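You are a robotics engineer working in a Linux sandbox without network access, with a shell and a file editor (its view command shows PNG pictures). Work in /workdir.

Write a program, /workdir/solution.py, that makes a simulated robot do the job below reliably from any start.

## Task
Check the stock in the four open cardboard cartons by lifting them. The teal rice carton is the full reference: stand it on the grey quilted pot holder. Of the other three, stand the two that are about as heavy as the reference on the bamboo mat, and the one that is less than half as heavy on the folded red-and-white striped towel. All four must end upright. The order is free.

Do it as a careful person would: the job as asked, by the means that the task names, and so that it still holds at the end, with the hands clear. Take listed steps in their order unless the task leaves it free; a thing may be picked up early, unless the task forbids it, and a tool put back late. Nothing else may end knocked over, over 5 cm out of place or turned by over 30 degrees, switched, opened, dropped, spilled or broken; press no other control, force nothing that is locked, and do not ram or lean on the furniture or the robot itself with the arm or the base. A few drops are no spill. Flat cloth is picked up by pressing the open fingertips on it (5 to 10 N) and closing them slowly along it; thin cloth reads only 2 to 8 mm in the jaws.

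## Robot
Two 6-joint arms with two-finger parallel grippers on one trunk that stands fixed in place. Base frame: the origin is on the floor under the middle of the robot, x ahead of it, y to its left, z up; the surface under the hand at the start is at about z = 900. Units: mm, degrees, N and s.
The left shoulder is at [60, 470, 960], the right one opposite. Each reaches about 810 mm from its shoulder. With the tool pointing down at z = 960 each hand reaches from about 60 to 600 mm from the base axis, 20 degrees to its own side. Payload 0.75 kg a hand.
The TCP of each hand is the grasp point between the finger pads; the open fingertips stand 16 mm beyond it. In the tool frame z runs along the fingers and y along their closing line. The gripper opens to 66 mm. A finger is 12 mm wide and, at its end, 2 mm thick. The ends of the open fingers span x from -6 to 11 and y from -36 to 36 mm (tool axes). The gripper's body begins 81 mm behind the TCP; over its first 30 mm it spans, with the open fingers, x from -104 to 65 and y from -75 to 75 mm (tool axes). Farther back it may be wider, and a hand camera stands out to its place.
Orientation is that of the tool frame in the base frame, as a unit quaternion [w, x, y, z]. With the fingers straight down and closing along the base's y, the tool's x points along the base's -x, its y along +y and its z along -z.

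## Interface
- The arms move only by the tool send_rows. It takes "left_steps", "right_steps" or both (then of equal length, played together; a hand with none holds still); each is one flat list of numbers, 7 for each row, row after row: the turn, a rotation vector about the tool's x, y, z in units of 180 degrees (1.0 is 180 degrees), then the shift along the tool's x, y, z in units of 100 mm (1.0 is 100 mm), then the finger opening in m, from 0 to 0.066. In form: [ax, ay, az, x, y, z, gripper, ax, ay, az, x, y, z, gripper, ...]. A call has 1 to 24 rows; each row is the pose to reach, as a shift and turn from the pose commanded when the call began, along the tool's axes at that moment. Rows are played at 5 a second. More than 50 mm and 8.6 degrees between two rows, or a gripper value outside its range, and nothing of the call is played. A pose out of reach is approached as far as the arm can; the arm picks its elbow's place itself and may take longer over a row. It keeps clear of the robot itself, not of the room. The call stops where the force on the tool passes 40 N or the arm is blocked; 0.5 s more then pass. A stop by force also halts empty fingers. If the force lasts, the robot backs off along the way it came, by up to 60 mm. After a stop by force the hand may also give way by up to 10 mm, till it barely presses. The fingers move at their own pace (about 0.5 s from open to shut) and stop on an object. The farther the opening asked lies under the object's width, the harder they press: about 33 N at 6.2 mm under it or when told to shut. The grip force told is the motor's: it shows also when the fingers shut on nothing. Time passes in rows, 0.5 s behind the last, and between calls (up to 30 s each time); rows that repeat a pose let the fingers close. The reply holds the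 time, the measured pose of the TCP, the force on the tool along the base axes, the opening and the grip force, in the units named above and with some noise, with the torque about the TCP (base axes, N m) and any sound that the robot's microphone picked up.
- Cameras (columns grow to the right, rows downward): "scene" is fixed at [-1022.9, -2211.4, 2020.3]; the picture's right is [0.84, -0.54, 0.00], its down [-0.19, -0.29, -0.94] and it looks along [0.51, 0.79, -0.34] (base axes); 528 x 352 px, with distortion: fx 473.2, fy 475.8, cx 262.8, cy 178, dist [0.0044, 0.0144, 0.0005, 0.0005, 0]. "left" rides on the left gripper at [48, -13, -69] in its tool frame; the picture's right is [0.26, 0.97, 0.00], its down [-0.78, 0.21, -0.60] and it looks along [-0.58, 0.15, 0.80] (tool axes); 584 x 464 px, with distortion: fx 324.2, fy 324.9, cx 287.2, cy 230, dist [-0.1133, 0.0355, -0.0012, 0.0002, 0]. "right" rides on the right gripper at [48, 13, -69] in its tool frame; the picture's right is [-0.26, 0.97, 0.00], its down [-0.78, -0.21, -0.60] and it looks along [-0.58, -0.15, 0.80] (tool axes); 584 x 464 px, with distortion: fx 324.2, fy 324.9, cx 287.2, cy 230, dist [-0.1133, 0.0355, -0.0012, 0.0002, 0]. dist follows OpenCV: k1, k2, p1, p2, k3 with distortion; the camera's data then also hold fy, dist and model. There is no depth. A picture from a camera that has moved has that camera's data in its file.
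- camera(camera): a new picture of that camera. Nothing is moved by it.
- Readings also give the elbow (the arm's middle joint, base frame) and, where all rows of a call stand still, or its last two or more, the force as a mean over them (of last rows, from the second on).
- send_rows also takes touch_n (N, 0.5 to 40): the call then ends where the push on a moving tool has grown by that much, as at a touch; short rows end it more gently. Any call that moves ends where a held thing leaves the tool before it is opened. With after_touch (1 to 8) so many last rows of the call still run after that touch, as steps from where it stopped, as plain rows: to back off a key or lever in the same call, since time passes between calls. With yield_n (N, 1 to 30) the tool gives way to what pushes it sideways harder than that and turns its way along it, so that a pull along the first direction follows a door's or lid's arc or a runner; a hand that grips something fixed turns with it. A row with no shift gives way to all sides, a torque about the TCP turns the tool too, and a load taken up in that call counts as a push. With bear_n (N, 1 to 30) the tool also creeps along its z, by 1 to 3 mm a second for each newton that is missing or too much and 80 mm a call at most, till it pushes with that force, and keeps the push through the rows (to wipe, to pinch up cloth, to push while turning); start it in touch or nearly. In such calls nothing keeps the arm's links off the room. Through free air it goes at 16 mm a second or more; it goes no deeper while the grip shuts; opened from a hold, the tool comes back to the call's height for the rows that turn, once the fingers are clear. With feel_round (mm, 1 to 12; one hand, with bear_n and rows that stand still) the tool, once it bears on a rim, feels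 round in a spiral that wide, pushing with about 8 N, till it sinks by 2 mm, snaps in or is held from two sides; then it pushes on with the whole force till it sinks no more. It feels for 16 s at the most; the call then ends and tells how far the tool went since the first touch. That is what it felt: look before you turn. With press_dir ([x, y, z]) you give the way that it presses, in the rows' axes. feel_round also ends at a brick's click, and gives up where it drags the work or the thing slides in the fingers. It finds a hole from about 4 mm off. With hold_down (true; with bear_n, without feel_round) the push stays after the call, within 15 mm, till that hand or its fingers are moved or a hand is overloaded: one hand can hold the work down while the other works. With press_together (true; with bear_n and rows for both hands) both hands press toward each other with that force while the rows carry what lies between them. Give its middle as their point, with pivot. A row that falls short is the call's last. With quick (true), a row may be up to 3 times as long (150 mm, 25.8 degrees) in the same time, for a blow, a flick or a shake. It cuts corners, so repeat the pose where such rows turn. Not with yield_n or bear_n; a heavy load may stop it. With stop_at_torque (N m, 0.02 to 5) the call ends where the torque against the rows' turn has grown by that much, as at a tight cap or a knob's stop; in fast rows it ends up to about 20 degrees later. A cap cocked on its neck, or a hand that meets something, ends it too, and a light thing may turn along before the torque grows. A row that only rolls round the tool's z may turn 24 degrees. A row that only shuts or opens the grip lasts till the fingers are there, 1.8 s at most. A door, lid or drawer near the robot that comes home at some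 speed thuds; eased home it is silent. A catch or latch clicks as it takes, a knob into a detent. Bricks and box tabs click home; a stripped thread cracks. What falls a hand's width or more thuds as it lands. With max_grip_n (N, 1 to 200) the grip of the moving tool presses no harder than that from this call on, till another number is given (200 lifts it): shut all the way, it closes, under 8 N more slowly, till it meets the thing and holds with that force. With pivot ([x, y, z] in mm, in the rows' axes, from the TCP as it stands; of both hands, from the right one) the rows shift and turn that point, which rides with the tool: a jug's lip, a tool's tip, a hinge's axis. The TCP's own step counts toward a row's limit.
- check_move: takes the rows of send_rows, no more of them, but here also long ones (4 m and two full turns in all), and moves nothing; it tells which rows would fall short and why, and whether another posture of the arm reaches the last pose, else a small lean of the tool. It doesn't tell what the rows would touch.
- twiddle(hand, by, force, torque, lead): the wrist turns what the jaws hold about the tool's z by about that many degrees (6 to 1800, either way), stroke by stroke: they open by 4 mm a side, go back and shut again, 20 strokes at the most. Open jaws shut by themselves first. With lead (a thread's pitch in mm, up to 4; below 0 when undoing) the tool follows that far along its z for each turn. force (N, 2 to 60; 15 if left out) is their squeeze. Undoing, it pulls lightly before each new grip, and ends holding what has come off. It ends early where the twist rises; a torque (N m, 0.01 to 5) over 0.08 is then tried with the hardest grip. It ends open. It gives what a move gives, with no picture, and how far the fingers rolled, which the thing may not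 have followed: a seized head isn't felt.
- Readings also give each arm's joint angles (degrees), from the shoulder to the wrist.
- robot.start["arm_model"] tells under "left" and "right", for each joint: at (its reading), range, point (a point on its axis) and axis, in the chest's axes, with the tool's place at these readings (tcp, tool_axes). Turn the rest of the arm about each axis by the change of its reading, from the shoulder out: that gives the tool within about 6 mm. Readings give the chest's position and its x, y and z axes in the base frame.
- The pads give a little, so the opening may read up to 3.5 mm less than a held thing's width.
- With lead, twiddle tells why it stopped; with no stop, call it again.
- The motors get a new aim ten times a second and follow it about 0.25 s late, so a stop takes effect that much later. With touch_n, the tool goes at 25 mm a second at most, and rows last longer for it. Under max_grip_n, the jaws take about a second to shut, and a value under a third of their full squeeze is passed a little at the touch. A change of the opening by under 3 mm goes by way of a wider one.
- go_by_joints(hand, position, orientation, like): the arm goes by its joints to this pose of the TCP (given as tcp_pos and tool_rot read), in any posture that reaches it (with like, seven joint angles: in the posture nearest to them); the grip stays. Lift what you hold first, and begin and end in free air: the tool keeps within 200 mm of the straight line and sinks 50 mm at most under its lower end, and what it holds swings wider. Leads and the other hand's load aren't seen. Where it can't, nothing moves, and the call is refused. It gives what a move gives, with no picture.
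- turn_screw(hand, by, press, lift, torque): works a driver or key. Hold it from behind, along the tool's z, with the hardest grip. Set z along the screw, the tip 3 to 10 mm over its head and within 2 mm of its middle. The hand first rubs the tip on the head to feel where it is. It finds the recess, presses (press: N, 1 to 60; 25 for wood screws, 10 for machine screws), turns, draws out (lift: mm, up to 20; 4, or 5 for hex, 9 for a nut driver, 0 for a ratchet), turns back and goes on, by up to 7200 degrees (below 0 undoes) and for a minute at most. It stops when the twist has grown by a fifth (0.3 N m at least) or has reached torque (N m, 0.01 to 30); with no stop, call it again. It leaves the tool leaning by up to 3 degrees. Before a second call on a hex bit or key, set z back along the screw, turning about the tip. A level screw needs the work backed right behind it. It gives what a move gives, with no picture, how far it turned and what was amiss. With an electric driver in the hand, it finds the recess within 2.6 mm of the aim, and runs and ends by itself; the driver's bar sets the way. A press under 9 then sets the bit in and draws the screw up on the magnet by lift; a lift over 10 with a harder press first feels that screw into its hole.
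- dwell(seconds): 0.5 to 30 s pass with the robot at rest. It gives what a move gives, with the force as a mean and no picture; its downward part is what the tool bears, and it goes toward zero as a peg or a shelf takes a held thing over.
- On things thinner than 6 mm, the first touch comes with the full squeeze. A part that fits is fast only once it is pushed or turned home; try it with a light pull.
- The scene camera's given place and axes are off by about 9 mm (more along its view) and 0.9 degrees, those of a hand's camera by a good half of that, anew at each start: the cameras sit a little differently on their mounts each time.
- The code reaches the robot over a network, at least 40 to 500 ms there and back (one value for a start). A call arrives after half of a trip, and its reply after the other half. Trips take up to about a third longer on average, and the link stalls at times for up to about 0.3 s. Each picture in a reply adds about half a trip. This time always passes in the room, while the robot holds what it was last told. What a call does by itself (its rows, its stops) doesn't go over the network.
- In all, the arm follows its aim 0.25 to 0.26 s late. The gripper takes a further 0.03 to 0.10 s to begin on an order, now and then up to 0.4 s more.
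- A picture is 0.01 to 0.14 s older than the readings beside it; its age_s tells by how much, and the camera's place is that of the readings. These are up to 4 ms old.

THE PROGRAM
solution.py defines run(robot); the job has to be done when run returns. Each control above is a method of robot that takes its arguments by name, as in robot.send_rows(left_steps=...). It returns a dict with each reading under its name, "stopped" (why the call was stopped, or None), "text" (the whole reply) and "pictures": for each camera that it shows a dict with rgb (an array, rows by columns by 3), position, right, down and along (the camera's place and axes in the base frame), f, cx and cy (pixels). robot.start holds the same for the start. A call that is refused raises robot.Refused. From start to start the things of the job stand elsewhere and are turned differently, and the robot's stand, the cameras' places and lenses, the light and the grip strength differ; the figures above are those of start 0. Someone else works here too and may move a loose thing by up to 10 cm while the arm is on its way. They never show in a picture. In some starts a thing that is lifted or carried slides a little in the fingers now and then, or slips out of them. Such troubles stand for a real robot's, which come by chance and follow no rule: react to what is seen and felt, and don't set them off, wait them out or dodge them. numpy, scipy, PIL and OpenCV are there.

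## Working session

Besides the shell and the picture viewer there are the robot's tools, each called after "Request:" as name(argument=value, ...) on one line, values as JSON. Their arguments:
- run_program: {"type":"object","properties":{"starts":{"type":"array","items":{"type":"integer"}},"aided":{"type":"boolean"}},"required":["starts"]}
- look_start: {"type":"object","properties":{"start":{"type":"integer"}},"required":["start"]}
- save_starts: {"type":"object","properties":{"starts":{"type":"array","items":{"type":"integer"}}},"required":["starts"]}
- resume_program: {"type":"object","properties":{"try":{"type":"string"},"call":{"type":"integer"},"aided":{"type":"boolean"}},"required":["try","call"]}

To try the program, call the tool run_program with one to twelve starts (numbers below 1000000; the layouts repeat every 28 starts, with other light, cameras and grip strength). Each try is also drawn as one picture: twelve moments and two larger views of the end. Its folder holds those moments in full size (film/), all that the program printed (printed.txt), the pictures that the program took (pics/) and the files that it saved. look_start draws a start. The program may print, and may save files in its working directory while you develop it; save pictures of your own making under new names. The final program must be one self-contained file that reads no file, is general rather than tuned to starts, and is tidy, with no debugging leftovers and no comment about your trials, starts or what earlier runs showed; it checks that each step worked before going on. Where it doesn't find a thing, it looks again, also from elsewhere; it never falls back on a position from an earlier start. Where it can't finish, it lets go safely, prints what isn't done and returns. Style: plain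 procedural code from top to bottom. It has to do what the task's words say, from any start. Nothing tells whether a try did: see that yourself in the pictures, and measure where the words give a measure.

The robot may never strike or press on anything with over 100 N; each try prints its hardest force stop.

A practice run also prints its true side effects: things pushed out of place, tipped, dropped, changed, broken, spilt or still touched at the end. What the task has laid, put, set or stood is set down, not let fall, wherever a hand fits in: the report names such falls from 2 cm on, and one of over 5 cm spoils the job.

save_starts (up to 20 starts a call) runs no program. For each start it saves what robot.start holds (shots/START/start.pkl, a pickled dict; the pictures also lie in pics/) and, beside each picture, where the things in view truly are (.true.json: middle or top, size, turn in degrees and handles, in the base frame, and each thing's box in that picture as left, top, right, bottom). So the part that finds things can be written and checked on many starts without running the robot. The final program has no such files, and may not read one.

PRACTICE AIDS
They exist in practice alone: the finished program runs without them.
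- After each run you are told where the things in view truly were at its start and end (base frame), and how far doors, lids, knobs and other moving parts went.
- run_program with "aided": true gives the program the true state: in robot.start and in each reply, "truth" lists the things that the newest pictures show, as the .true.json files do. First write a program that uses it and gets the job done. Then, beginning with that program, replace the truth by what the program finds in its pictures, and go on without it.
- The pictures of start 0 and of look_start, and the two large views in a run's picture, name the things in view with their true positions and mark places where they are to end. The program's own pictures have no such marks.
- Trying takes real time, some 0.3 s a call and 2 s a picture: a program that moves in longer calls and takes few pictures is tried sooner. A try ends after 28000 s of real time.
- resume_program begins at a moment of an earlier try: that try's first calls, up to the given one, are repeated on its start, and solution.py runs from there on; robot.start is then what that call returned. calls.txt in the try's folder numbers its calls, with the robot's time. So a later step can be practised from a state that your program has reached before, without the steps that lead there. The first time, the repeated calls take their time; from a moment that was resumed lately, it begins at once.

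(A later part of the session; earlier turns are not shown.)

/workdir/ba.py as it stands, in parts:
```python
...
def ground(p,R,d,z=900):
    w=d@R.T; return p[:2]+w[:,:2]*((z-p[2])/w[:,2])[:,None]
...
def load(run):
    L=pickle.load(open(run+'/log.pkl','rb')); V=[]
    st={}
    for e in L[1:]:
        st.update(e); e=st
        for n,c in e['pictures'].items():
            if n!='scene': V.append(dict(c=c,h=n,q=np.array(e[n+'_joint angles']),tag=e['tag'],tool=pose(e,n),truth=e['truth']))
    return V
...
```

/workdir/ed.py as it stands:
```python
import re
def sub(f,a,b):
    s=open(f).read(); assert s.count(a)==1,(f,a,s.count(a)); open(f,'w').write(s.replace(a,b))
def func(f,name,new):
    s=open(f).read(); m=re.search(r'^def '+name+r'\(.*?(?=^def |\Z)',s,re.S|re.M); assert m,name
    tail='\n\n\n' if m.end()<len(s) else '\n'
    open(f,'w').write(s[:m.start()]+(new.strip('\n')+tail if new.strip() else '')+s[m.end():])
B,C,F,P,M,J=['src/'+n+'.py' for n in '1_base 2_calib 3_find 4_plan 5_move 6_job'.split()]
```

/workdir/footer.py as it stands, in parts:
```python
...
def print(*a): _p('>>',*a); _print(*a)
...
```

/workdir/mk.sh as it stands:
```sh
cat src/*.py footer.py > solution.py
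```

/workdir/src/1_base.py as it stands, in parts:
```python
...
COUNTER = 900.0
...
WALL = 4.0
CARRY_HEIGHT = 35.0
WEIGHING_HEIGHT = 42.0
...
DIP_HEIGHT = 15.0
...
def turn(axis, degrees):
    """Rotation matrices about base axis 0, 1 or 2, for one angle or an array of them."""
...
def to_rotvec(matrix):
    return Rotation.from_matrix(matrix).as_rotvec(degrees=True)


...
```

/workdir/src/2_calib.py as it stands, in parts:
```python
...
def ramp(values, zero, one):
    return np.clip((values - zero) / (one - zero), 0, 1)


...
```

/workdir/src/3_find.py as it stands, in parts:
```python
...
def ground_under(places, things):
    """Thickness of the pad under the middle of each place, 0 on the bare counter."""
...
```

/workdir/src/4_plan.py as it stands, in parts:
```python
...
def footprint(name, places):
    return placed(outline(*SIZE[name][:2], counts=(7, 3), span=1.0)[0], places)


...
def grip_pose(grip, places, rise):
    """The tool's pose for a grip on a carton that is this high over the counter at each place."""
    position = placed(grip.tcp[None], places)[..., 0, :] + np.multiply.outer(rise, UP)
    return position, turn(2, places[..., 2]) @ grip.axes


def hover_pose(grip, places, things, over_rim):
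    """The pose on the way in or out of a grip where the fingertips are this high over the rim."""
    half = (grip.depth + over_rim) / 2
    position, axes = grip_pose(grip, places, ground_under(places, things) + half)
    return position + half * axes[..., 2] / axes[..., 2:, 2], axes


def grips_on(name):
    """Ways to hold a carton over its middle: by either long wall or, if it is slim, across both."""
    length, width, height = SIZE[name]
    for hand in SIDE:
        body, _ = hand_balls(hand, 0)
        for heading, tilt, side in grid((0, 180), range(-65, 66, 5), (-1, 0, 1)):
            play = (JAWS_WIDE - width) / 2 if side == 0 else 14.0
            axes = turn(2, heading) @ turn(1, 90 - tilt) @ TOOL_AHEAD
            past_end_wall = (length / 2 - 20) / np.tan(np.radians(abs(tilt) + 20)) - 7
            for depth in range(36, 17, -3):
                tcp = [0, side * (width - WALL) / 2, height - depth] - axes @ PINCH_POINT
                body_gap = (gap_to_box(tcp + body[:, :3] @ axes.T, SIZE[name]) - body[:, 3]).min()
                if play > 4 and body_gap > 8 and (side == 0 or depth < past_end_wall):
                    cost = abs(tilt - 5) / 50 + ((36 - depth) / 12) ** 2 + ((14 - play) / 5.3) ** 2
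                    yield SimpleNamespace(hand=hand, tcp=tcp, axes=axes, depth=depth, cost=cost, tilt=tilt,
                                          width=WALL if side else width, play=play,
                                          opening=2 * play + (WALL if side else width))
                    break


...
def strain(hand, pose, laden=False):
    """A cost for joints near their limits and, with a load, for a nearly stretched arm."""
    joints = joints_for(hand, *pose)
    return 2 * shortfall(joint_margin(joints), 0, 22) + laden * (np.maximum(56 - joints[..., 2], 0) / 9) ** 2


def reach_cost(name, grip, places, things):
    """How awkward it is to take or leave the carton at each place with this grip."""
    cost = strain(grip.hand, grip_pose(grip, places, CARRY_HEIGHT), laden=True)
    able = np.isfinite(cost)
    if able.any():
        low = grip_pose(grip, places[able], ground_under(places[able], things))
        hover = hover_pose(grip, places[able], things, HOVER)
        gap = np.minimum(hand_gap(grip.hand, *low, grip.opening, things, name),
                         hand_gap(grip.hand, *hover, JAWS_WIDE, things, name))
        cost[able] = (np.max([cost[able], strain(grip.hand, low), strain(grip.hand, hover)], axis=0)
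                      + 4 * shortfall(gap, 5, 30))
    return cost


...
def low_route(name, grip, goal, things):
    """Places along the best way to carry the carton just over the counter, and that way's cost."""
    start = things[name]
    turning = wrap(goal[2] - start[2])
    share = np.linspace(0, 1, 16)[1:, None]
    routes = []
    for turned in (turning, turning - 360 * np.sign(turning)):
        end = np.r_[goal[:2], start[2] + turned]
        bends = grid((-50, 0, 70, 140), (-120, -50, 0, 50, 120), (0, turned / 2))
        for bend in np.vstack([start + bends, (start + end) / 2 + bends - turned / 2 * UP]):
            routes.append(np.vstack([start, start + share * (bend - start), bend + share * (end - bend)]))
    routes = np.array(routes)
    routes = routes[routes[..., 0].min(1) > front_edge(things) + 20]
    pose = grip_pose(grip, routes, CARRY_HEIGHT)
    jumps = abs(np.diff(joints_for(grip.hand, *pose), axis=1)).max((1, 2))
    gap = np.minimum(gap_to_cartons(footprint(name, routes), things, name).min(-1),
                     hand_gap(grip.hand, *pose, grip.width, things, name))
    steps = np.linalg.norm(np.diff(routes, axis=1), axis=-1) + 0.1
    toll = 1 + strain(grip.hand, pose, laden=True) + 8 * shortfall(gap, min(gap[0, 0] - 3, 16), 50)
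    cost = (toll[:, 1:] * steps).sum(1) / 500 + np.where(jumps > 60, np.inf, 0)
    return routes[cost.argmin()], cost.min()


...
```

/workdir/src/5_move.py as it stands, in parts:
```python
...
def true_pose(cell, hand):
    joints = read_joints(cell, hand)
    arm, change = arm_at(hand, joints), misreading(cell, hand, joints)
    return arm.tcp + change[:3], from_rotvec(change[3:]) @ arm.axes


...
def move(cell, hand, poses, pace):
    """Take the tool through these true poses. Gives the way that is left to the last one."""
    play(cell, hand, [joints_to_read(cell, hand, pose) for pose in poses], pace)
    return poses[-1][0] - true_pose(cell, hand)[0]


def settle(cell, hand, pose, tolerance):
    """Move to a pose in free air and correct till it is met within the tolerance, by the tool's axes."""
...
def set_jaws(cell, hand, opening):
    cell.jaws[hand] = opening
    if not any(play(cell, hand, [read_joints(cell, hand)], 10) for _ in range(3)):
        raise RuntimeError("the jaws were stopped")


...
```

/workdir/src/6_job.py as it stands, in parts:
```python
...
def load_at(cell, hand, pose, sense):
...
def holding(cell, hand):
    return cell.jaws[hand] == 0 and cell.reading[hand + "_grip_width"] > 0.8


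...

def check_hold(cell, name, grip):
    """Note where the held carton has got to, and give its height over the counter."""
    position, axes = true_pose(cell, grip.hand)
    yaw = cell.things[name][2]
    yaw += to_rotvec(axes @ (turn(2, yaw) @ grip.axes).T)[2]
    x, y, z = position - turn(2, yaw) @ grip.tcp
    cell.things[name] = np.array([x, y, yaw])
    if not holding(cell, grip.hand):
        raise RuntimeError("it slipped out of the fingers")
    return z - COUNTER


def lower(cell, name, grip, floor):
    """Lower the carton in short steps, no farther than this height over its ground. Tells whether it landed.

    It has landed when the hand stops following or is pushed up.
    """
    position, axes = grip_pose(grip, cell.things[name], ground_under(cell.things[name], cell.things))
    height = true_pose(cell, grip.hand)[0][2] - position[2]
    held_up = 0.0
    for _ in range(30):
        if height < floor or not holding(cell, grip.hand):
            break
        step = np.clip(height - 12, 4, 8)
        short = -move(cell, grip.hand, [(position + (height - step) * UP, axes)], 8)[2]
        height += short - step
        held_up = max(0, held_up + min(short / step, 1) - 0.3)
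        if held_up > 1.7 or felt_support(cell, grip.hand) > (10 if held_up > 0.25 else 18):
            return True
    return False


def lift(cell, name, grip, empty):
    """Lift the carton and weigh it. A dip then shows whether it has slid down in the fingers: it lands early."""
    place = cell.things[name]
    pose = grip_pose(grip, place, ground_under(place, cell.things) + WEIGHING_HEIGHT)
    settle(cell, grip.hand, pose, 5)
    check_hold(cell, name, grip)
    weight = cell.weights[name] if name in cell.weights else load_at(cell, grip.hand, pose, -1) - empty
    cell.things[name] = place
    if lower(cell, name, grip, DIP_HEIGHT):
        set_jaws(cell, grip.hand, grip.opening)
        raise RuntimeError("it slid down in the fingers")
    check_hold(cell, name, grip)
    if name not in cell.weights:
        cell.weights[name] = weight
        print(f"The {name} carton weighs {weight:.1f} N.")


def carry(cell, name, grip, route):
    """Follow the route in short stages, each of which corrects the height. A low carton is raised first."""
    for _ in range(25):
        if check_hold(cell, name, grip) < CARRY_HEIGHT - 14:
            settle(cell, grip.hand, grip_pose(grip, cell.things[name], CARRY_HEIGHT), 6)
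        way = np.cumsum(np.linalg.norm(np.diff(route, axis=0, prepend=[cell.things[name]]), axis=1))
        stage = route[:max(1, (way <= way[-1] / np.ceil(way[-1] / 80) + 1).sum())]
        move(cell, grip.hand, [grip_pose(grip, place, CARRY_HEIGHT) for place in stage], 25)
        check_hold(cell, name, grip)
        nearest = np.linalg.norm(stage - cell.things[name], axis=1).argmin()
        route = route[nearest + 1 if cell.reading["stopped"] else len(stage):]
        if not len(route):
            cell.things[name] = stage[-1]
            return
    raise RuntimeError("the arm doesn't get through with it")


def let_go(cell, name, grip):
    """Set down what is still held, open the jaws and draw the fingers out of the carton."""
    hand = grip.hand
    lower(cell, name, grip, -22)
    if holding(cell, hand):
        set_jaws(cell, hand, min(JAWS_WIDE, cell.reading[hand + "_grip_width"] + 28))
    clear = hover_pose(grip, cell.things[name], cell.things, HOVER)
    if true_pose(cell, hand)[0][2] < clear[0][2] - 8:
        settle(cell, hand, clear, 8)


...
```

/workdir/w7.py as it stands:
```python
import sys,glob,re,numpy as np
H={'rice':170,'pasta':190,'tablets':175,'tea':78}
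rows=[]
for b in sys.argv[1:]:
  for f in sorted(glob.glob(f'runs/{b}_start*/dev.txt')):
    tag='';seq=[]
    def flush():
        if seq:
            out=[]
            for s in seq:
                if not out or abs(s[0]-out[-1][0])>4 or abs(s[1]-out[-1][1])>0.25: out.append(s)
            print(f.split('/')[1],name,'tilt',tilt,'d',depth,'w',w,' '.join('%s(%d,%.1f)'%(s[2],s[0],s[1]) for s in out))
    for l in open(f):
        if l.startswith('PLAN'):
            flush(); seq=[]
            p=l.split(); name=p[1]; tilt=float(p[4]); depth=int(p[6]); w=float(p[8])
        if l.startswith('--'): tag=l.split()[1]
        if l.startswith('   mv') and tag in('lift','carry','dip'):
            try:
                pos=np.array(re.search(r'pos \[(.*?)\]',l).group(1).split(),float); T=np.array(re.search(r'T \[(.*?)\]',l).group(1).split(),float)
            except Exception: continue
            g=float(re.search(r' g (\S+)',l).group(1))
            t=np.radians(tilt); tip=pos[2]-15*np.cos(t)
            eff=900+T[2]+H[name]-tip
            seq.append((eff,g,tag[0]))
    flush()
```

```bash
cd /workdir; grep -v "   find" runs/022_start109/dev.txt | sed -n 3,45p | cut -c1-190; echo; grep -v "   find" runs/022_start106/dev.txt | sed -n 1,48p | cut -c1-190 | grep -v "^   mv [34]"; sed -n 1,8p runs/022_start106/calls.txt | cut -c1-250
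```

```text
PLAN rice left tilt 5.0 depth 36 w 4.0 [336.7 128.    1.1] [362.1 226.7  -1.3] [387.6 325.4  -3.8] cost -2.6
-- close_in rice call 26 t 52.0
   mv 29 miss [-0.9  2.8 -0.8] y2.8 pos [ 335.5  147.7 1111. ] el 65 F [ 1 -3  8] S5.3 g 65.9 0.0 T [330. 125.   0.   0.   0.]
   load 1.32
-- grasp rice call 34 t 81.1
   mv 36 miss [-1.2  1.8  4.3] y1.8 pos [ 336.2  149.3 1094.9] el 69 F [ 14 -16   9] S-4.4 g 31.9 0.0 T [330. 125.   0.   0.   0.]
   mv 37 miss [ 2.5 -0.4 -3.9] y-0.4 pos [ 332.5  151.5 1103. ] el 69 F [ 11 -16  10] S-2.8 g 31.9 0.0 T [330. 125.   0.   0.   0.]
   mv 38 miss [ 0.4 -0.7 -3.4] y-0.7 pos [ 334.6  151.8 1102.6] el 69 F [-2  0  3] S3.8 g 31.9 0.0 T [330. 125.   0.   0.   0.]
   mv 39 miss [-0.4 -0.7  0.5] y-0.7 pos [ 336.7  151.8 1070.3] el 75 F [  8 -11   8] S-0.9 g 31.9 0.1 T [330. 125.   0.   0.   0.]
   mv 40 miss [-0.3  0.4 -0.1] y0.4 pos [ 337.1  150.7 1058.3] el 78 F [  8 -12   8] S-2.0 g 31.9 0.2 T [330. 125.   0.   0.   0.]
   mv 41 miss [ 0.3  0.2 -0.4] y0.2 pos [ 336.9  150.9 1049.6] el 80 F [ 10 -12   6] S-3.6 g 31.9 0.0 T [330. 125.   0.   0.   0.]
-- lift rice call 42 t 95.6
   mv 43 miss [-0.5 -0.5  6.3] y-0.5 pos [ 337.7  151.5 1084.9] el 71 F [-13  16 -18] S-4.5 g 3.2 33.5 T [330. 125.  37.   1.   2.]
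   mv 44 miss [-0.9  1.1  4.2] y1.1 pos [ 338.1  150.  1087. ] el 70 F [  0   1 -10] S-9.4 g 3.2 33.0 T [331. 122.  39.   1.   2.]
   mv 45 miss [-0.3  2.1  0.6] y2.1 pos [ 337.5  148.9 1090.6] el 70 F [ 11 -12  -1] S-11.4 g 3.2 32.8 T [331. 121.  43.   0.   3.]
   load 7.1
-- dip rice call 49 t 111.0
   mv 50 miss [ 0.7  0.3 -0.6] y0.3 pos [ 336.5  150.8 1083. ] el 73 F [ 15 -19   4] S-11.2 g 3.4 33.2 T [330. 122.  33.   0.   5.]
   mv 51 miss [ 0.  -0.1  0.7] y-0.1 pos [ 337.2  151.2 1074.3] el 74 F [ 14 -19   4] S-11.1 g 3.4 32.8 T [330. 122.  25.   0.   5.]
   mv 52 miss [ 0.2 -0.4 -0.6] y-0.4 pos [ 337.   151.4 1066.9] el 76 F [ 13 -18   4] S-10.6 g 3.4 32.7 T [330. 122.  17.   1.   5.]
   mv 53 miss [-0.5 -0.1 -0.5] y-0.1 pos [ 337.7  151.2 1061.6] el 77 F [ 11 -15   3] S-8.7 g 3.4 33.3 T [331. 122.  12.   1.   5.]
>> The rice carton weighs 5.8 N.
-- carry rice call 53 t 118.0
   mv 54 miss [ 0.8 -2.1 -3. ] y-2.1 pos [ 336.9  153.3 1087.1] el 72 F [-12  14 -17] S-4.9 g 3.4 33.3 T [330. 124.  38.   1.   5.]
   mv 55 miss [-1.9  2.2  2.1] y2.1 pos [ 357.1  214.4 1082.1] el 81 F [ 14 -14   3] S-10.2 g 3.4 32.8 T [350. 186.  33.  -1.   5.]
   mv 56 miss [ 1.2 -0.5 -1.4] y-0.4 pos [ 371.5  282.3 1085.6] el 88 F [ 15 -10   4] S-8.4 g 3.4 33.4 T [365. 253.  37.  -2.   5.]
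   mv 57 miss [-0.   0.1 -1.8] y0.1 pos [ 390.3  347.2 1086. ] el 91 F [16 -7  3] S-8.2 g 3.4 33.8 T [383. 318.  37.  -4.   5.]
-- set_down rice call 57 t 126.5
   mv 58 miss [ 0.  -0.6 -1.1] y-0.6 pos [ 390.2  347.8 1079.1] el 92 F [ 3 -2  1] S-1.2 g 3.4 33.7 T [383. 318.  30.  -4.   5.]
   mv 59 miss [ 0.1 -0.6  0.4] y-0.6 pos [ 390.1  347.9 1071.7] el 94 F [ 2 -1  3] S1.1 g 3.4 32.2 T [383. 319.  23.  -3.   5.]
   mv 60 miss [ 0.1 -0.6 -0.3] y-0.6 pos [ 390.2  347.8 1068.1] el 94 F [3 0 3] S0.9 g 3.4 33.0 T [383. 318.  19.  -3.   5.]
   mv 61 miss [0.5 0.6 0.2] y0.6 pos [ 389.7  346.7 1063.9] el 95 F [5 0 5] S1.9 g 3.4 32.5 T [383. 318.  15.  -3.   5.]
   mv 62 miss [-1.7 -0.3 -3.1] y-0.4 pos [ 391.9  347.5 1063. ] el 95 F [-1  0  2] S2.2 g 3.4 32.7 T [384. 318.  14.  -3.   5.]
   !! moved other pot holder [374.  326.    0.5  86.    0. ] -> [370.  326.    0.5  86.    0. ] in set_down rice call 63
   mv 63 miss [-1.7 -0.4 -1.9] y-0.5 pos [ 391.9  347.6 1060.9] el 96 F [ 8 -1  9] S3.5 g 3.4 33.1 T [383. 318.  12.  -3.   4.]
   mv 64 miss [-1.5  0.2 -4. ] y0.1 pos [ 391.7  347.  1060.9] el 96 F [13 -3 17] S8.8 g 3.4 33.9 T [382. 318.  12.  -3.   4.]
   mv 65 miss [ 0.5 -0.1 -3.1] y-0.1 pos [ 389.7  347.3 1060. ] el 96 F [14 -4 23] S13.0 g 3.4 33.3 T [380. 317.  12.  -3.   4.]
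-- let_go rice call 65 t 139.2
   !! moved rice [380. 317.  12.  -3.   4.] -> [379. 309.  10.  -3.   1.] in let_go rice call 66
   !! moved rice [379. 309.  10.  -3.   1.] -> [388. 336.  10.  -2.   1.] in let_go rice call 67
   mv 67 miss [3.4 0.3 9. ] y0.5 pos [ 384.2  347.2 1112.2] el 85 F [-12   7 -11] S-2.4 g 31.4 0.0 T [388. 336.  10.  -2.   1.]
   mv 68 miss [-1.4  0.3  2.4] y0.3 pos [ 388.9  347.1 1118.7] el 83 F [-1  1 -8] S-7.1 g 31.4 0.0 T [388. 336.  10.  -2.   1.]
-- survey call 71 t 152.6

   !! STOP 2  stopped in row 5 (right hand): the force on the tool passed its limit at 40 N (the reading
-- survey call 7 t 18.2
   links [0, 1, 2, 3, 3, 4, 6, 7] cross 14
PLAN rice left tilt 5.0 depth 36 w 4.0 [331.8 331.3  -0.1] [331.8 331.3  -0.1] [467.6 513.3  -3.2] cost -2.5
-- close_in rice call 27 t 59.3
   load 1.42
-- grasp rice call 35 t 86.0
-- lift rice call 41 t 98.8
   load 7.15
-- dip rice call 48 t 115.5
   mv 50 miss [ 0.1 -0.4 -0.1] y-0.4 pos [ 336.8  354.5 1075.1] el 103 F [11 -6  2] S-6.1 g 3.1 25.6 T [329. 334.  29.   0.   3.]
   mv 51 miss [ 0.  -0.3 -2.2] y-0.3 pos [ 336.8  354.5 1069.3] el 104 F [ 2 -2  3] S1.1 g 3.1 25.9 T [329. 335.  23.   0.   3.]
   mv 52 miss [ 0.3 -0.8  2. ] y-0.8 pos [ 336.6  354.9 1059.3] el 106 F [2 1 2] S1.0 g 3.1 25.6 T [329. 335.  13.   0.   3.]
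>> The rice carton weighs 5.7 N.
-- carry rice call 52 t 123.3
   mv 53 miss [ 0.1 -0.5  1.8] y-0.5 pos [ 336.4  355.4 1082.3] el 101 F [-12   4 -13] S-5.4 g 3.1 26.3 T [328. 335.  36.   0.   3.]
   mv 54 miss [-1.   1.  -3.4] y1.0 pos [ 371.9  401.4 1087.5] el 97 F [-14   2 -16] S-7.0 g 3.1 26.2 T [364. 381.  41.  -1.   3.]
   mv 55 miss [ 1.9 -0.6  2.3] y-0.5 pos [ 396.   439.2 1081.9] el 94 F [-13   1 -12] S-3.3 g 3.9 26.1 T [389. 421.  31.  -1.   4.]
   mv 56 miss [-0.2 -1.3  1.1] y-1.3 pos [ 434.1  488.2 1083.1] el 86 F [-16  -2 -15] S-4.4 g 3.9 25.6 T [427. 471.  33.  -2.   4.]
   mv 57 miss [-0.9  1.8  1.5] y1.8 pos [ 470.8  533.3 1082.6] el 76 F [-18  -4 -15] S-3.1 g 3.9 25.9 T [463. 516.  32.  -3.   5.]
-- set_down rice call 57 t 134.2
   mv 58 miss [-0.  -1.4 -1.2] y-1.4 pos [ 470.   536.5 1075.8] el 77 F [10  1  3] S-3.9 g 3.9 26.2 T [463. 519.  25.  -3.   5.]
   mv 59 miss [ 0.2 -0.6  0.8] y-0.6 pos [ 469.8  535.7 1071. ] el 78 F [13  3  2] S-6.6 g 3.9 26.1 T [462. 519.  21.  -3.   4.]
   mv 60 miss [-0.7 -0.3  2. ] y-0.4 pos [ 470.7  535.5 1065. ] el 80 F [20  5  6] S-7.5 g 3.9 26.0 T [463. 518.  15.  -3.   4.]
   mv 61 miss [-1.1 -0.1 -3.6] y-0.1 pos [ 471.   535.2 1064.7] el 80 F [20  3  9] S-3.7 g 3.9 26.2 T [463. 518.  14.  -3.   4.]
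   !! moved other pot holder [469.  512.    0.5 177.    0. ] -> [458.  512.    0.5 177.    0. ] in set_down rice call 62
   mv 62 miss [0.1 0.1 0.4] y0.1 pos [ 469.9  535.  1060.3] el 81 F [8 3 6] S0.3 g 3.9 26.2 T [458. 517.  11.  -3.   1.]
   mv 63 miss [-0.2 -0.3 -3.5] y-0.3 pos [ 470.2  535.4 1059.8] el 81 F [14  3 18] S8.0 g 3.9 26.2 T [458. 517.  11.  -3.   2.]
   mv 64 miss [-0.2  0.8 -4.2] y0.8 pos [ 470.2  534.4 1060. ] el 81 F [ 1  1 11] S10.0 g 3.9 26.6 T [458. 517.  11.  -3.   1.]
-- let_go rice call 64 t 146.5
   mv 66 miss [1.5 1.6 0.2] y1.7 pos [ 465.8  533.7 1121. ] el 68 F [-17  -3 -12] S-0.4 g 32.0 0.1 T [458. 516.  10.  -3.   1.]
-- survey call 69 t 158.4
   links [0, 1, 2, 3, 3, 4, 6, 7] cross 14
PLAN tea right tilt 5.0 depth 36 w 4.0 [347.5 -65.3  66.9] [347.5 -65.3  66.9] [ 426.8 -302.4   13.2] cost 0.5
-- close_in tea call 89 t 199.5
   mv 93 miss [-1.   0.3  0. ] y1.0 pos [ 376.6  -74.8 1018.1] el 58 F [-15 -18  -7] S8.1 g 66.0 0.2 T [346. -59.   0.  67.   0.]
   load 2.23
-- grasp tea call 98 t 229.6
   mv 100 miss [ 0.8 -0.2  2.5] y-0.8 pos [ 376.4  -73.8 1004.7] el 61 F [14 16  8] S-6.3 g 32.0 0.0 T [346. -59.   0.  67.   0.]
1 2.4 s send_rows
2 4.3 s send_rows
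3 7.0 s send_rows
4 10.9 s send_rows
5 12.1 s go_by_joints
6 17.0 s send_rows
7 18.2 s go_by_joints
8 20.1 s send_rows
```

```bash
cd /workdir && python3 - <<'EOF'
import pickle,numpy as np
np.set_printoptions(suppress=True,precision=1,linewidth=200)
L=pickle.load(open('runs/022_start109/log.pkl','rb'))
for k in range(62,70):
    e=L[k]; t=e['truth']; t=t['things'] if isinstance(t,dict) else t
    print(k,e['left_tcp_pos'],e['left_grip_width'],[(x['name'][:8],x['centre'],x.get('yaw'),x.get('tilt')) for x in t if x['name'][:4] in('frag','pot ')], e.get('sound'))
print(L[67]['text'][:600])
L=pickle.load(open('runs/022_start106/log.pkl','rb'))
for k in range(0,4):
    e=L[k]; print(k,e['right_tcp_pos'],e['right_joint angles'],e['right_contact_force'],e['stopped'])
t=L[0]['truth']; t=t['things'] if isinstance(t,dict) else t
print([(x['name'][:8],x['centre']) for x in t if x['name'][:4] in('frag','past','dish','tea ')])
EOF
grep -h "moved.*let_go" runs/0{18,19,20,21,22}_*/dev.txt | cut -c1-150 | wc -l;  grep "moved.*let_go" runs/0{18,19,20,21,22}_*/dev.txt | python3 -c "
import sys,re,numpy as np
for l in sys.stdin:
    a,b=[np.array(x.split(),float) for x in re.findall(r'\[(.*?)\]',l)]
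    if np.abs(a-b)[:3].max()>7: print(l.strip()[5:170])
"
```

```text
62 [390.3, 343.9, 1062.4] 3.4 [('fragrant', [384.0, 318.0, 999.0], -3.0, 5), ('pot hold', [374.0, 326.0, 906.0], 86.0, 0)] None
63 [390.7, 344.1, 1060.5] 3.4 [('fragrant', [383.0, 318.0, 997.0], -3.0, 4), ('pot hold', [370.0, 326.0, 906.0], 86.0, 0)] None
64 [390.3, 343.8, 1060.3] 3.4 [('fragrant', [382.0, 318.0, 997.0], -3.0, 4), ('pot hold', [370.0, 326.0, 906.0], 86.0, 0)] None
65 [388.5, 343.6, 1059.9] 3.4 [('fragrant', [380.0, 317.0, 997.0], -3.0, 4), ('pot hold', [368.0, 326.0, 906.0], 86.0, 0)] None
66 [388.2, 343.4, 1060.1] 31.5 [('fragrant', [379.0, 309.0, 995.0], -3.0, 1), ('pot hold', [367.0, 326.0, 906.0], 86.0, 0)] None
67 [383.1, 344.0, 1111.7] 31.4 [('fragrant', [388.0, 336.0, 995.0], -2.0, 1), ('pot hold', [369.0, 329.0, 906.0], 86.0, 0)] None
68 [387.6, 343.9, 1117.9] 31.4 [('fragrant', [388.0, 336.0, 995.0], -2.0, 1), ('pot hold', [369.0, 329.0, 906.0], 86.0, 0)] None
69 [291.4, 402.1, 1258.8] 31.4 [('fragrant', [388.0, 336.0, 995.0], -2.0, 1), ('pot hold', [369.0, 329.0, 906.0], 86.0, 0)] None
clock: 144.1
left_tcp_pos: [383.1, 344.0, 1111.7]
left_tool_rot: [0.027, 0.022, 0.999, -0.005]
left_contact_force: [-12.1, 7.0, -11.4]
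left_wrist_torque: [-0.21, -0.38, -0.05]
left_grip_width: 31.4
left_finger_force: 0.0
left_joint angles: [21.7, -3.8, 0.0, 84.6, -0.6, 96.1, 19.1]
left_elbow: [97.1, 454.9, 1263.1]
right_tcp_pos: [298.2, -403.6, 1252.3]
right_tool_rot: [-0.045, 0.322, 0.912, 0.251]
right_contact_force: [0.3, 0.1, -0.2]
right_wrist_torque: [0.01, 0.0, 0.02]
right_grip_width: 65.9
right_finger_force: 0.0
right_joint angles: [-7.9, -16.6, 0.0, 74.1, 33.7, 117.2, 48.1]
right_elbow:
0 [286.5, -46.5, 1107.2] [61.8, 32.1, 0.0, 33.3, 0.1, 115.3, 61.7] [0.1, -0.7, 0.2] None
1 [286.4, -46.2, 1106.8] [61.8, 32.1, 0.0, 33.4, 0.2, 115.2, 61.7] [6.3, 12.2, 10.4] None
2 [284.1, -51.5, 1120.7] [61.8, 30.5, 0.0, 33.4, 0.1, 115.6, 61.7] [-14.7, -26.0, -19.5] stopped in row 5 (right hand): the force on the tool passed its limit at 40 N (the readings are from after the stop); the commanded pose is now the measured one
3 [262.7, -89.8, 1217.8] [61.9, 17.3, 0.0, 35.0, 0.2, 114.1, 61.7] [10.9, 18.1, 15.2] None
[('fragrant', [330.0, 338.0, 985.0]), ('tea box', [346.0, -59.0, 939.0]), ('pasta bo', [315.0, 221.0, 995.0]), ('dishwash', [330.0, 108.0, 987.0])]
38
019_start19/dev.txt:   !! moved pasta [376.  27.  15.   0.   1.] -> [325.  29.  33.   0.   0.] in let_go pasta call 217
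019_start19/dev.txt:   !! moved pasta [325.  29.  33.   0.   0.] -> [357. 213.  67.  28.  32.] in let_go pasta call 218
019_start19/dev.txt:   !! moved pasta [357. 213.  67.  28.  32.] -> [273. 343. 187.  31.  40.] in let_go pasta call 219
019_start19/dev.txt:   !! moved pasta [280. 341. 182.  31.  41.] -> [ 267.  205. -895.   87.   62.] in let_go pasta call 221
022_start101/dev.txt:   !! moved tea [ 400. -388.   22.   86.   11.] -> [ 392. -387.   17.   86.    0.] in let_go tea call 188
022_start109/dev.txt:   !! moved rice [380. 317.  12.  -3.   4.] -> [379. 309.  10.  -3.   1.] in let_go rice call 66
022_start109/dev.txt:   !! moved rice [379. 309.  10.  -3.   1.] -> [388. 336.  10.  -2.   1.] in let_go rice call 67
022_start111/dev.txt:   !! moved rice [388. 162.   2.  -2.   6.] -> [388. 153.   0.  -2.   0.] in let_go rice call 43
```

```bash
cd /workdir && cat > w8.py <<'EOF'
import sys,glob,re,numpy as np
rows=[]
for b in sys.argv[1:]:
  for f in sorted(glob.glob(f'runs/{b}_start*/dev.txt')):
    for l in open(f):
        if l.startswith('--'): tag=l.split()[1]; nm=l.split()[2]
        if l.startswith('   mv') and tag=='carry':
            try: m=np.array(re.search(r'miss \[(.*?)\]',l).group(1).split(),float); T=np.array(re.search(r'T \[(.*?)\]',l).group(1).split(),float)
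            except Exception: continue
            rows.append((T[2],-m[2]))
            if T[2]>48 : print(f[5:17],nm,l.strip()[:140])
r=np.array(rows); print(len(r),np.percentile(r,[1,5,25,50,75,95,99],axis=0).T)
EOF
python3 w8.py 020 022
```

```text
020_start34/ pasta mv 301 miss [  2.   -4.2 -13.2] y-3.6 pos [ 546.7   30.7 1110.8] el 60 F [-16  21 -12] S5.5 g 54.7 32.6 T [557.  27.  49. 166.   1.]
020_start46/ tablets mv 180 miss [  3.   -2.8 -12.4] y0.8 pos [ 486.7  119.8 1106.1] el 66 F [-18  12 -16] S-2.1 g 5.2 27.4 T [521.  128.   48.5 -55.    1. ]
022_start102 tablets mv 283 miss [ 2.6 -4.  -9.7] y3.8 pos [ 462.6  124.2 1105.6] el 72 F [-11  11 -10] S0.5 g 5.3 25.0 T [476.   83.   50.5  -5.    4. ]
022_start106 tablets mv 183 miss [  0.4  -3.6 -12.8] y-0.1 pos [ 482.5  102.7 1106.6] el 52 F [-23  13 -19] S-1.6 g 5.2 26.4 T [518.  115.   50.5 -82.    1. ]
022_start108 tablets mv 342 miss [  1.7   2.3 -12.2] y-2.2 pos [ 535.4 -167.  1108.1] el 64 F [-18 -14 -15] S-0.2 g 5.2 24.8 T [ 550.  -136.    53.5    2.     5.
407 [[ 2.53  27.15  33.    35.    38.    42.    48.47 ]
 [-9.488 -6.17  -2.1   -0.3    1.75   6.8   12.776]]
```

```bash
cd /workdir && python3 - <<'EOF'
from ed import *
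sub(B,"CARRY_HEIGHT = 35.0","CARRY_HEIGHT = 38.0")
sub(P,"range(36, 17, -3)","range(30, 17, -3)")
sub(P,"((36 - depth) / 12) ** 2","((30 - depth) / 8) ** 2")
sub(P,'''def hover_pose(''','''def carry_pose(grip, places, things):
    """The pose for carrying. A carton that slips from there stands clear under the fingertips."""
    return grip_pose(grip, places, ground_under(places, things) + CARRY_HEIGHT)


def hover_pose(''')
sub(P,"cost = strain(grip.hand, grip_pose(grip, places, CARRY_HEIGHT), laden=True)","cost = strain(grip.hand, carry_pose(grip, places, things), laden=True)")
sub(P,"pose = grip_pose(grip, routes, CARRY_HEIGHT)","pose = carry_pose(grip, routes, things)")
func(J,'check_hold','''
def check_hold(cell, name, grip):
    """Note where the held carton has got to, and give its height over its ground."""
    position, axes = true_pose(cell, grip.hand)
    yaw = cell.things[name][2]
    yaw += to_rotvec(axes @ (turn(2, yaw) @ grip.axes).T)[2]
    x, y, z = position - turn(2, yaw) @ grip.tcp
    cell.things[name] = np.array([x, y, yaw])
    if not holding(cell, grip.hand):
        raise RuntimeError("it slipped out of the fingers")
    return z - COUNTER - ground_under(cell.things[name], cell.things)
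''')
sub(J,'''    position, axes = grip_pose(grip, cell.things[name], ground_under(cell.things[name], cell.things))
    height =''','''    place = cell.things[name]
    position, axes = grip_pose(grip, place, ground_under(footprint(name, place), cell.things).max())
    height =''')
func(J,'lift','''
def dip(cell, name, grip):
    """Feel whether the carton has slid down in the fingers: then it lands early, and is left standing."""
    if lower(cell, name, grip, DIP_HEIGHT):
        set_jaws(cell, grip.hand, grip.opening)
        raise RuntimeError("it slid down in the fingers")
    check_hold(cell, name, grip)


def lift(cell, name, grip, empty):
    """Lift the carton and, the first time that it hangs well, note its weight."""
    place = cell.things[name]
    pose = grip_pose(grip, place, ground_under(place, cell.things) + WEIGHING_HEIGHT)
    settle(cell, grip.hand, pose, 5)
    check_hold(cell, name, grip)
    weight = cell.weights[name] if name in cell.weights else load_at(cell, grip.hand, pose, -1) - empty
    cell.things[name] = place
    dip(cell, name, grip)
    if name not in cell.weights:
        cell.weights[name] = weight
        print(f"The {name} carton weighs {weight:.1f} N.")
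''')
func(J,'carry','''
def carry(cell, name, grip, route):
    """Follow the route in short stages, each of which corrects the height and checks the hold.

    The walls are thinner at the top, so jaws that close further hint at a slide.
    """
    hand, things = grip.hand, cell.things
    for _ in range(25):
        width = cell.reading[hand + "_grip_width"]
        if check_hold(cell, name, grip) < CARRY_HEIGHT - 14:
            settle(cell, hand, carry_pose(grip, things[name], things), 6)
        else:
            way = np.cumsum(np.linalg.norm(np.diff(route, axis=0, prepend=[things[name]]), axis=1))
            stage = route[:max(1, (way <= way[-1] / np.ceil(way[-1] / 80) + 1).sum())]
            move(cell, hand, [carry_pose(grip, place, things) for place in stage], 25)
            check_hold(cell, name, grip)
            nearest = np.linalg.norm(stage - things[name], axis=1).argmin()
            route = route[nearest + 1 if cell.reading["stopped"] else len(stage):]
            if not len(route):
                things[name] = stage[-1]
                return
        if cell.reading[hand + "_grip_width"] < width - 0.25:
            dip(cell, name, grip)
    raise RuntimeError("the arm doesn't get through with it")
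''')
sub(J,'''    if holding(cell, hand):
        set_jaws(cell, hand, min(''','''    if cell.jaws[hand] == 0:
        set_jaws(cell, hand, min(''')
EOF
grep -v "   find" runs/022_start111/dev.txt | sed -n 10,24p | cut -c1-170; grep -B4 -A8 "slipped" runs/022_start108/dev.txt | grep -v "   find"| cut -c1-170; grep -n "def seen_from" -A3 src/1_base.py
```

```text
   mv 38 miss [-0.2  1.  -0.8] y1.0 pos [ 378.5  144.2 1071.5] el 64 F [ 16 -17  10] S-5.5 g 31.8 0.0 T [372. 125.   0.  -2.   0.]
   mv 39 miss [ 0.4  0.1 -0.6] y0.1 pos [ 378.4  145.2 1058.8] el 68 F [ 14 -16   8] S-6.0 g 31.8 0.0 T [372. 125.   0.  -2.   0.]
   mv 40 miss [-0.5 -0.7 -0.7] y-0.7 pos [ 379.7  145.9 1049.9] el 70 F [ 5 -5  7] S2.3 g 31.8 0.1 T [372. 125.   0.  -2.   0.]
-- lift rice call 41 t 88.8
   mv 42 miss [-0.2 -0.3  0.1] y-0.3 pos [ 379.4  145.6 1091.1] el 59 F [-10  12 -10] S0.2 g 0.0 17.4 T [388. 162.   2.  -2.   6.]
>> The rice carton needs another go: it slipped out of the fingers.
-- set_down rice call 42 t 90.9
-- let_go rice call 42 t 90.9
   !! moved rice [388. 162.   2.  -2.   6.] -> [388. 153.   0.  -2.   0.] in let_go rice call 43
   !! STOP 43 let_go rice stopped in row 1 (left hand): the held thing left the tool; the commanded pose is now the 
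   mv 43 miss [-2.6 -0.  18.6] y-0.1 pos [ 379.4  145.6 1091.6] el 59 F [-8  9 -8] S-0.1 g 0.0 17.3 T [388. 153.   0.  -2.   0.]
   mv 44 miss [-0.1  0.2  1.1] y0.2 pos [ 376.9  145.4 1109.1] el 54 F [-13  16 -13] S0.2 g 0.0 17.1 T [388. 153.   0.  -2.   0.]
-- survey call 47 t 101.4
   links [0, 1, 2, 3, 4, 5, 6, 7] cross 16
PLAN rice left tilt 5.0 depth 36 w 4.0 [394.  152.3  -2. ] [394.  152.3  -2. ] [447.3 328.7   5.1] cost -1.6
-- carry tablets call 241 t 543.5
   mv 242 miss [ 0.2 -0.2 -0.4] y0.3 pos [ 358.7  -62.6 1096.3] el 79 F [ -3  -4 -15] S-11.4 g 5.2 24.4 T [362.  -31.   36.5  14.    1. ]
   mv 243 miss [-1.6  0.5 -0.6] y-0.9 pos [ 409.6  -91.8 1096.4] el 79 F [ 0  1 -6] S-6.7 g 5.2 25.2 T [413.  -60.   37.5  13.    1. ]
   mv 244 miss [  0.6   2.9 -16.8] y-2.7 pos [ 456.4 -122.7 1112.7] el 76 F [-12 -11  -6] S4.4 g 0.0 19.4 T [440.  -82.    2.5  12.    2. ]
>> The tablets carton needs another go: it slipped out of the fingers.
-- set_down tablets call 244 t 549.6
-- let_go tablets call 244 t 549.6
   !! STOP 245 let_go tablets stopped in row 1 (right hand): the held thing left the tool; the commanded pose is now the
-- survey call 250 t 569.1
--
   mv 291 miss [-0.3 -0.3  0.9] y0.2 pos [ 437.8 -114.5 1071.9] el 84 F [13 16  0] S-14.1 g 5.2 25.4 T [441.  -83.   13.5  13.    3. ]
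-- carry tablets call 291 t 662.3
   mv 292 miss [-0.4  1.8  3.5] y-1.9 pos [ 438.2 -116.3 1092.3] el 80 F [  3   4 -14] S-17.3 g 5.2 24.9 T [441.  -86.   33.5  13.    2. ]
   mv 293 miss [  1.2   1.7 -20.9] y-1.5 pos [ 486.  -137.  1116.8] el 72 F [-12 -13  -8] S3.9 g 0.0 19.6 T [ 501.  -122.     5.5    2.     4. ]
>> The tablets carton needs another go: it slipped out of the fingers.
-- set_down tablets call 293 t 666.3
-- let_go tablets call 293 t 666.3
   !! STOP 294 let_go tablets stopped in row 1 (right hand): the held thing left the tool; the commanded pose is now the
-- survey call 299 t 686.4
90:def seen_from(points, place):
91-    """Points of the base frame in the own frame of a thing at that place."""
92-    return (points - [place[0], place[1], COUNTER]) @ turn(2, place[2])
93-
```

```bash
cd /workdir && cat rep.py | head -70; cat > w9.py <<'EOF'
import sys,glob,re,numpy as np,collections
D=collections.defaultdict(list)
for b in sys.argv[1:]:
  for f in sorted(glob.glob(f'runs/{b}_start*/dev.txt')):
    T=None
    for l in open(f):
        if l.startswith('PLAN'):
            p=l.split(); name=p[1]; tilt=float(p[4]); depth=int(p[6]); w=float(p[8])
        if l.startswith('--'):
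            if l.split()[1]=='set_down' and tag=='carry': D[name,w,depth].append(int(T[4]))
            tag=l.split()[1]
        if l.startswith('   mv') and tag=='carry':
            try: T=np.array(re.search(r'T \[(.*?)\]',l).group(1).split(),float)
            except Exception: continue
for k in sorted(D): print(k,len(D[k]),np.bincount(D[k]))
EOF
python3 w9.py 018 019 020 022
```

```text
from dev import *
import re
num=lambda s:np.array([float(x) for x in re.findall(r'-?\d+\.?\d*',s)])
for run in sorted(glob.glob('runs/'+sys.argv[1]+'*'),key=lambda r:(r[:8],int(r.split('start')[1]))):
    L=[l for l in open(run+'/dev.txt').read().split('\n') if '[850.' not in l]; log=pickle.load(open(run+'/log.pkl','rb'))
    T={}; tl={}
    for e in log:
        if e.get('truth'):
            T.update(truth(e['truth'])); tl.update({NAMES[x['name'][:4]]:x['tilt'] for x in e['truth'] if x['name'][:4] in NAMES and 'tilt' in x and 'rack' not in x['name']})
    G=dict(rice='pot holder',pasta='mat',tablets='mat',tea='towel')
    print('==',run[5:],' '.join(f"{n[:3]} m{margin_on(G[n],n,T[n],T):.0f} t{tl[n]:.0f}" for n in G if n in T and G[n] in T),L[-2],'cross',[int(l.split()[-1]) for l in L if 'cross' in l])
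    blocks='\n'.join(L).split('PLAN ')
    for l in blocks[0].split('\n'):
        if '!!' in l: print(l[:150])
    for b in blocks[1:]:
        ls=b.split('\n'); w=ls[0].split(); tag=''; M={}; F=[]; ex=[]; wt=''
        for l in ls[1:]:
            if l.startswith('--'): tag=l.split()[1]
            elif l.startswith('   mv'):
                d=dict(miss=num(l.split('miss')[1].split(']')[0]),pos=num(l.split('pos')[1].split(']')[0]),T=num(l.split(' T ')[1]) if ' T ' in l else [],F=num(l.split(' F ')[1].split(']')[0]),g=num(l.split(' g ')[1])[0]); M.setdefault(tag,[]).append(d)
            elif l.startswith('   find') and tag=='close_in': F.append(num(l.split('[')[1])); ex+=[] if num(l.split('[')[-1])[0]>50 else ['   weak '+l.strip()]
            elif 'weighs' in l: wt=l.split()[-2]
            elif ('!!' in l and not ('moved '+w[0] in l and ('let_go' in l or 'grasp' in l) and np.abs(num(l.split('[')[1].split(']')[0])-num(l.split('[')[2].split(']')[0]))[:3].max()<9)) or l.startswith('>>') or 'Error' in l: ex.append(l[:170])
        o=f"  {w[0][:3]} {w[1][0]} t{float(w[3]):.0f} d{w[5]}{'S'*(float(w[7])>5)} c{w[-1]} W{wt}"
        if len(F)>1: o+=f" looks{len(F)} hov{np.round(offset_from(F[0],F[1]-[0,0,180*round((F[1][2]-F[0][2])/180)])).astype(int)}"
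        if 'lift' in M and len(M['lift'][-1]['T']):
            a,c=M['grasp'][-1],M['lift'][-1]; R=turn(2,a['T'][3]); d=((c['T'][:3]-a['T'][:3])-(c['pos']-a['pos']))@R
            o+=f" ng{len(M['grasp'])} dz{a['miss'][2]:.0f} gerr{np.round(d).astype(int)}"
        if 'dip' in M and len(M['dip'][-1]['T']): o+=f" dip{M['dip'][-1]['T'][2]:.0f}"
        if 'carry' in M and len(M['carry'][0]['T']):
            h=[m['T'][2] for m in M['carry']]; o+=f" h{min(h):.0f}-{max(h):.0f} tilt{max(m['T'][4] for m in M['carry']):.0f}"
        if 'set_down' in M: m=M['set_down'][-1]; o+=f" sd{len(M['set_down'])}"+(f" z{m['T'][2]:.0f} t{m['T'][4]:.0f}" if len(m['T']) else '')
        if M: o+=f" F{max(np.linalg.norm(m['F']) for v in M.values() for m in v):.0f}"
        print(o); [print(x) for x in ex[:6]]
('pasta', 4.0, 21) 1 [1]
('pasta', 4.0, 27) 7 [4 2 1]
('pasta', 4.0, 33) 3 [1 2]
('pasta', 4.0, 36) 3 [0 3]
('pasta', 56.0, 36) 25 [ 9 14  0  2]
('rice', 4.0, 30) 3 [2 1]
('rice', 4.0, 36) 35 [ 0  6 13 10  3  3]
('rice', 48.0, 36) 2 [0 0 2]
('tablets', 4.0, 18) 1 [0 1]
('tablets', 4.0, 24) 9 [3 2 2 0 2]
('tablets', 4.0, 30) 19 [ 6 12  1]
('tablets', 4.0, 36) 11 [7 4]
('tea', 4.0, 36) 38 [ 0  0 14 13  7  2  1  0  0  0  1]
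```

```bash
cd /workdir && python3 - <<'EOF'
from ed import *
sub(P,"cost = abs(tilt - 5) / 50 + ((30 - depth) / 8) ** 2 + ((14 - play) / 5.3) ** 2","cost = abs(tilt - 5) / 50 + ((30 - depth) / 8) ** 2 + 3.4 * ramp(play, 9, 5) - 0.5 * (side == 0)")
sub(J,'cell.reading[hand + "_grip_width"] + 28','cell.reading[hand + "_grip_width"] + 38')
EOF
sh mk.sh; cat t5.py; (timeout 1500 python3 t5.py > v/t5_new.txt 2>&1 &) ; ls v/t5* 
```

```text
from dev import *
import json
def layout(s):
    T={}
    for f in glob.glob(f'shots/{s}/**/*.true.json',recursive=True):
        t=json.load(open(f)); T.update(truth(t['things'] if isinstance(t,dict) else t))
    return T
def sim(T,light='tea'):
    W={}; o=[]; t=time.time()
    for k in range(9):
        if not unfinished(T,W): break
        p=next_move(T,W,dict.fromkeys(CARTONS,0))
        if p is None: o.append('NONE '+str(unfinished(T,W))); break
        g=p.grip; e=p.route[-1]; n=p.name; pad=pad_for(n,W); W[n]=1.7 if n==light else 6
        if pad!=pad_for(n,W): o.append(n+' back'); continue
        o.append(f"{n[:3]} {g.hand[0]} t{g.tilt:.0f} d{g.depth}{'S'*(g.width>5)} m{margin_on(pad,n,e,T):.0f} j{joint_margin(joints_for(g.hand,*grip_pose(g,p.route,35))).min():.0f} c{p.cost:.1f}")
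        T[n]=e
    return '|'.join(o)+f' {time.time()-t:.0f}s'
if __name__=='__main__':
  for s in eval(os.environ.get("S","range(28)")):
    T=layout(s)
    if len(T)==7: print(s,sim(T,*sys.argv[1:]),flush=True)
v/t5a.txt
v/t5b.txt
```

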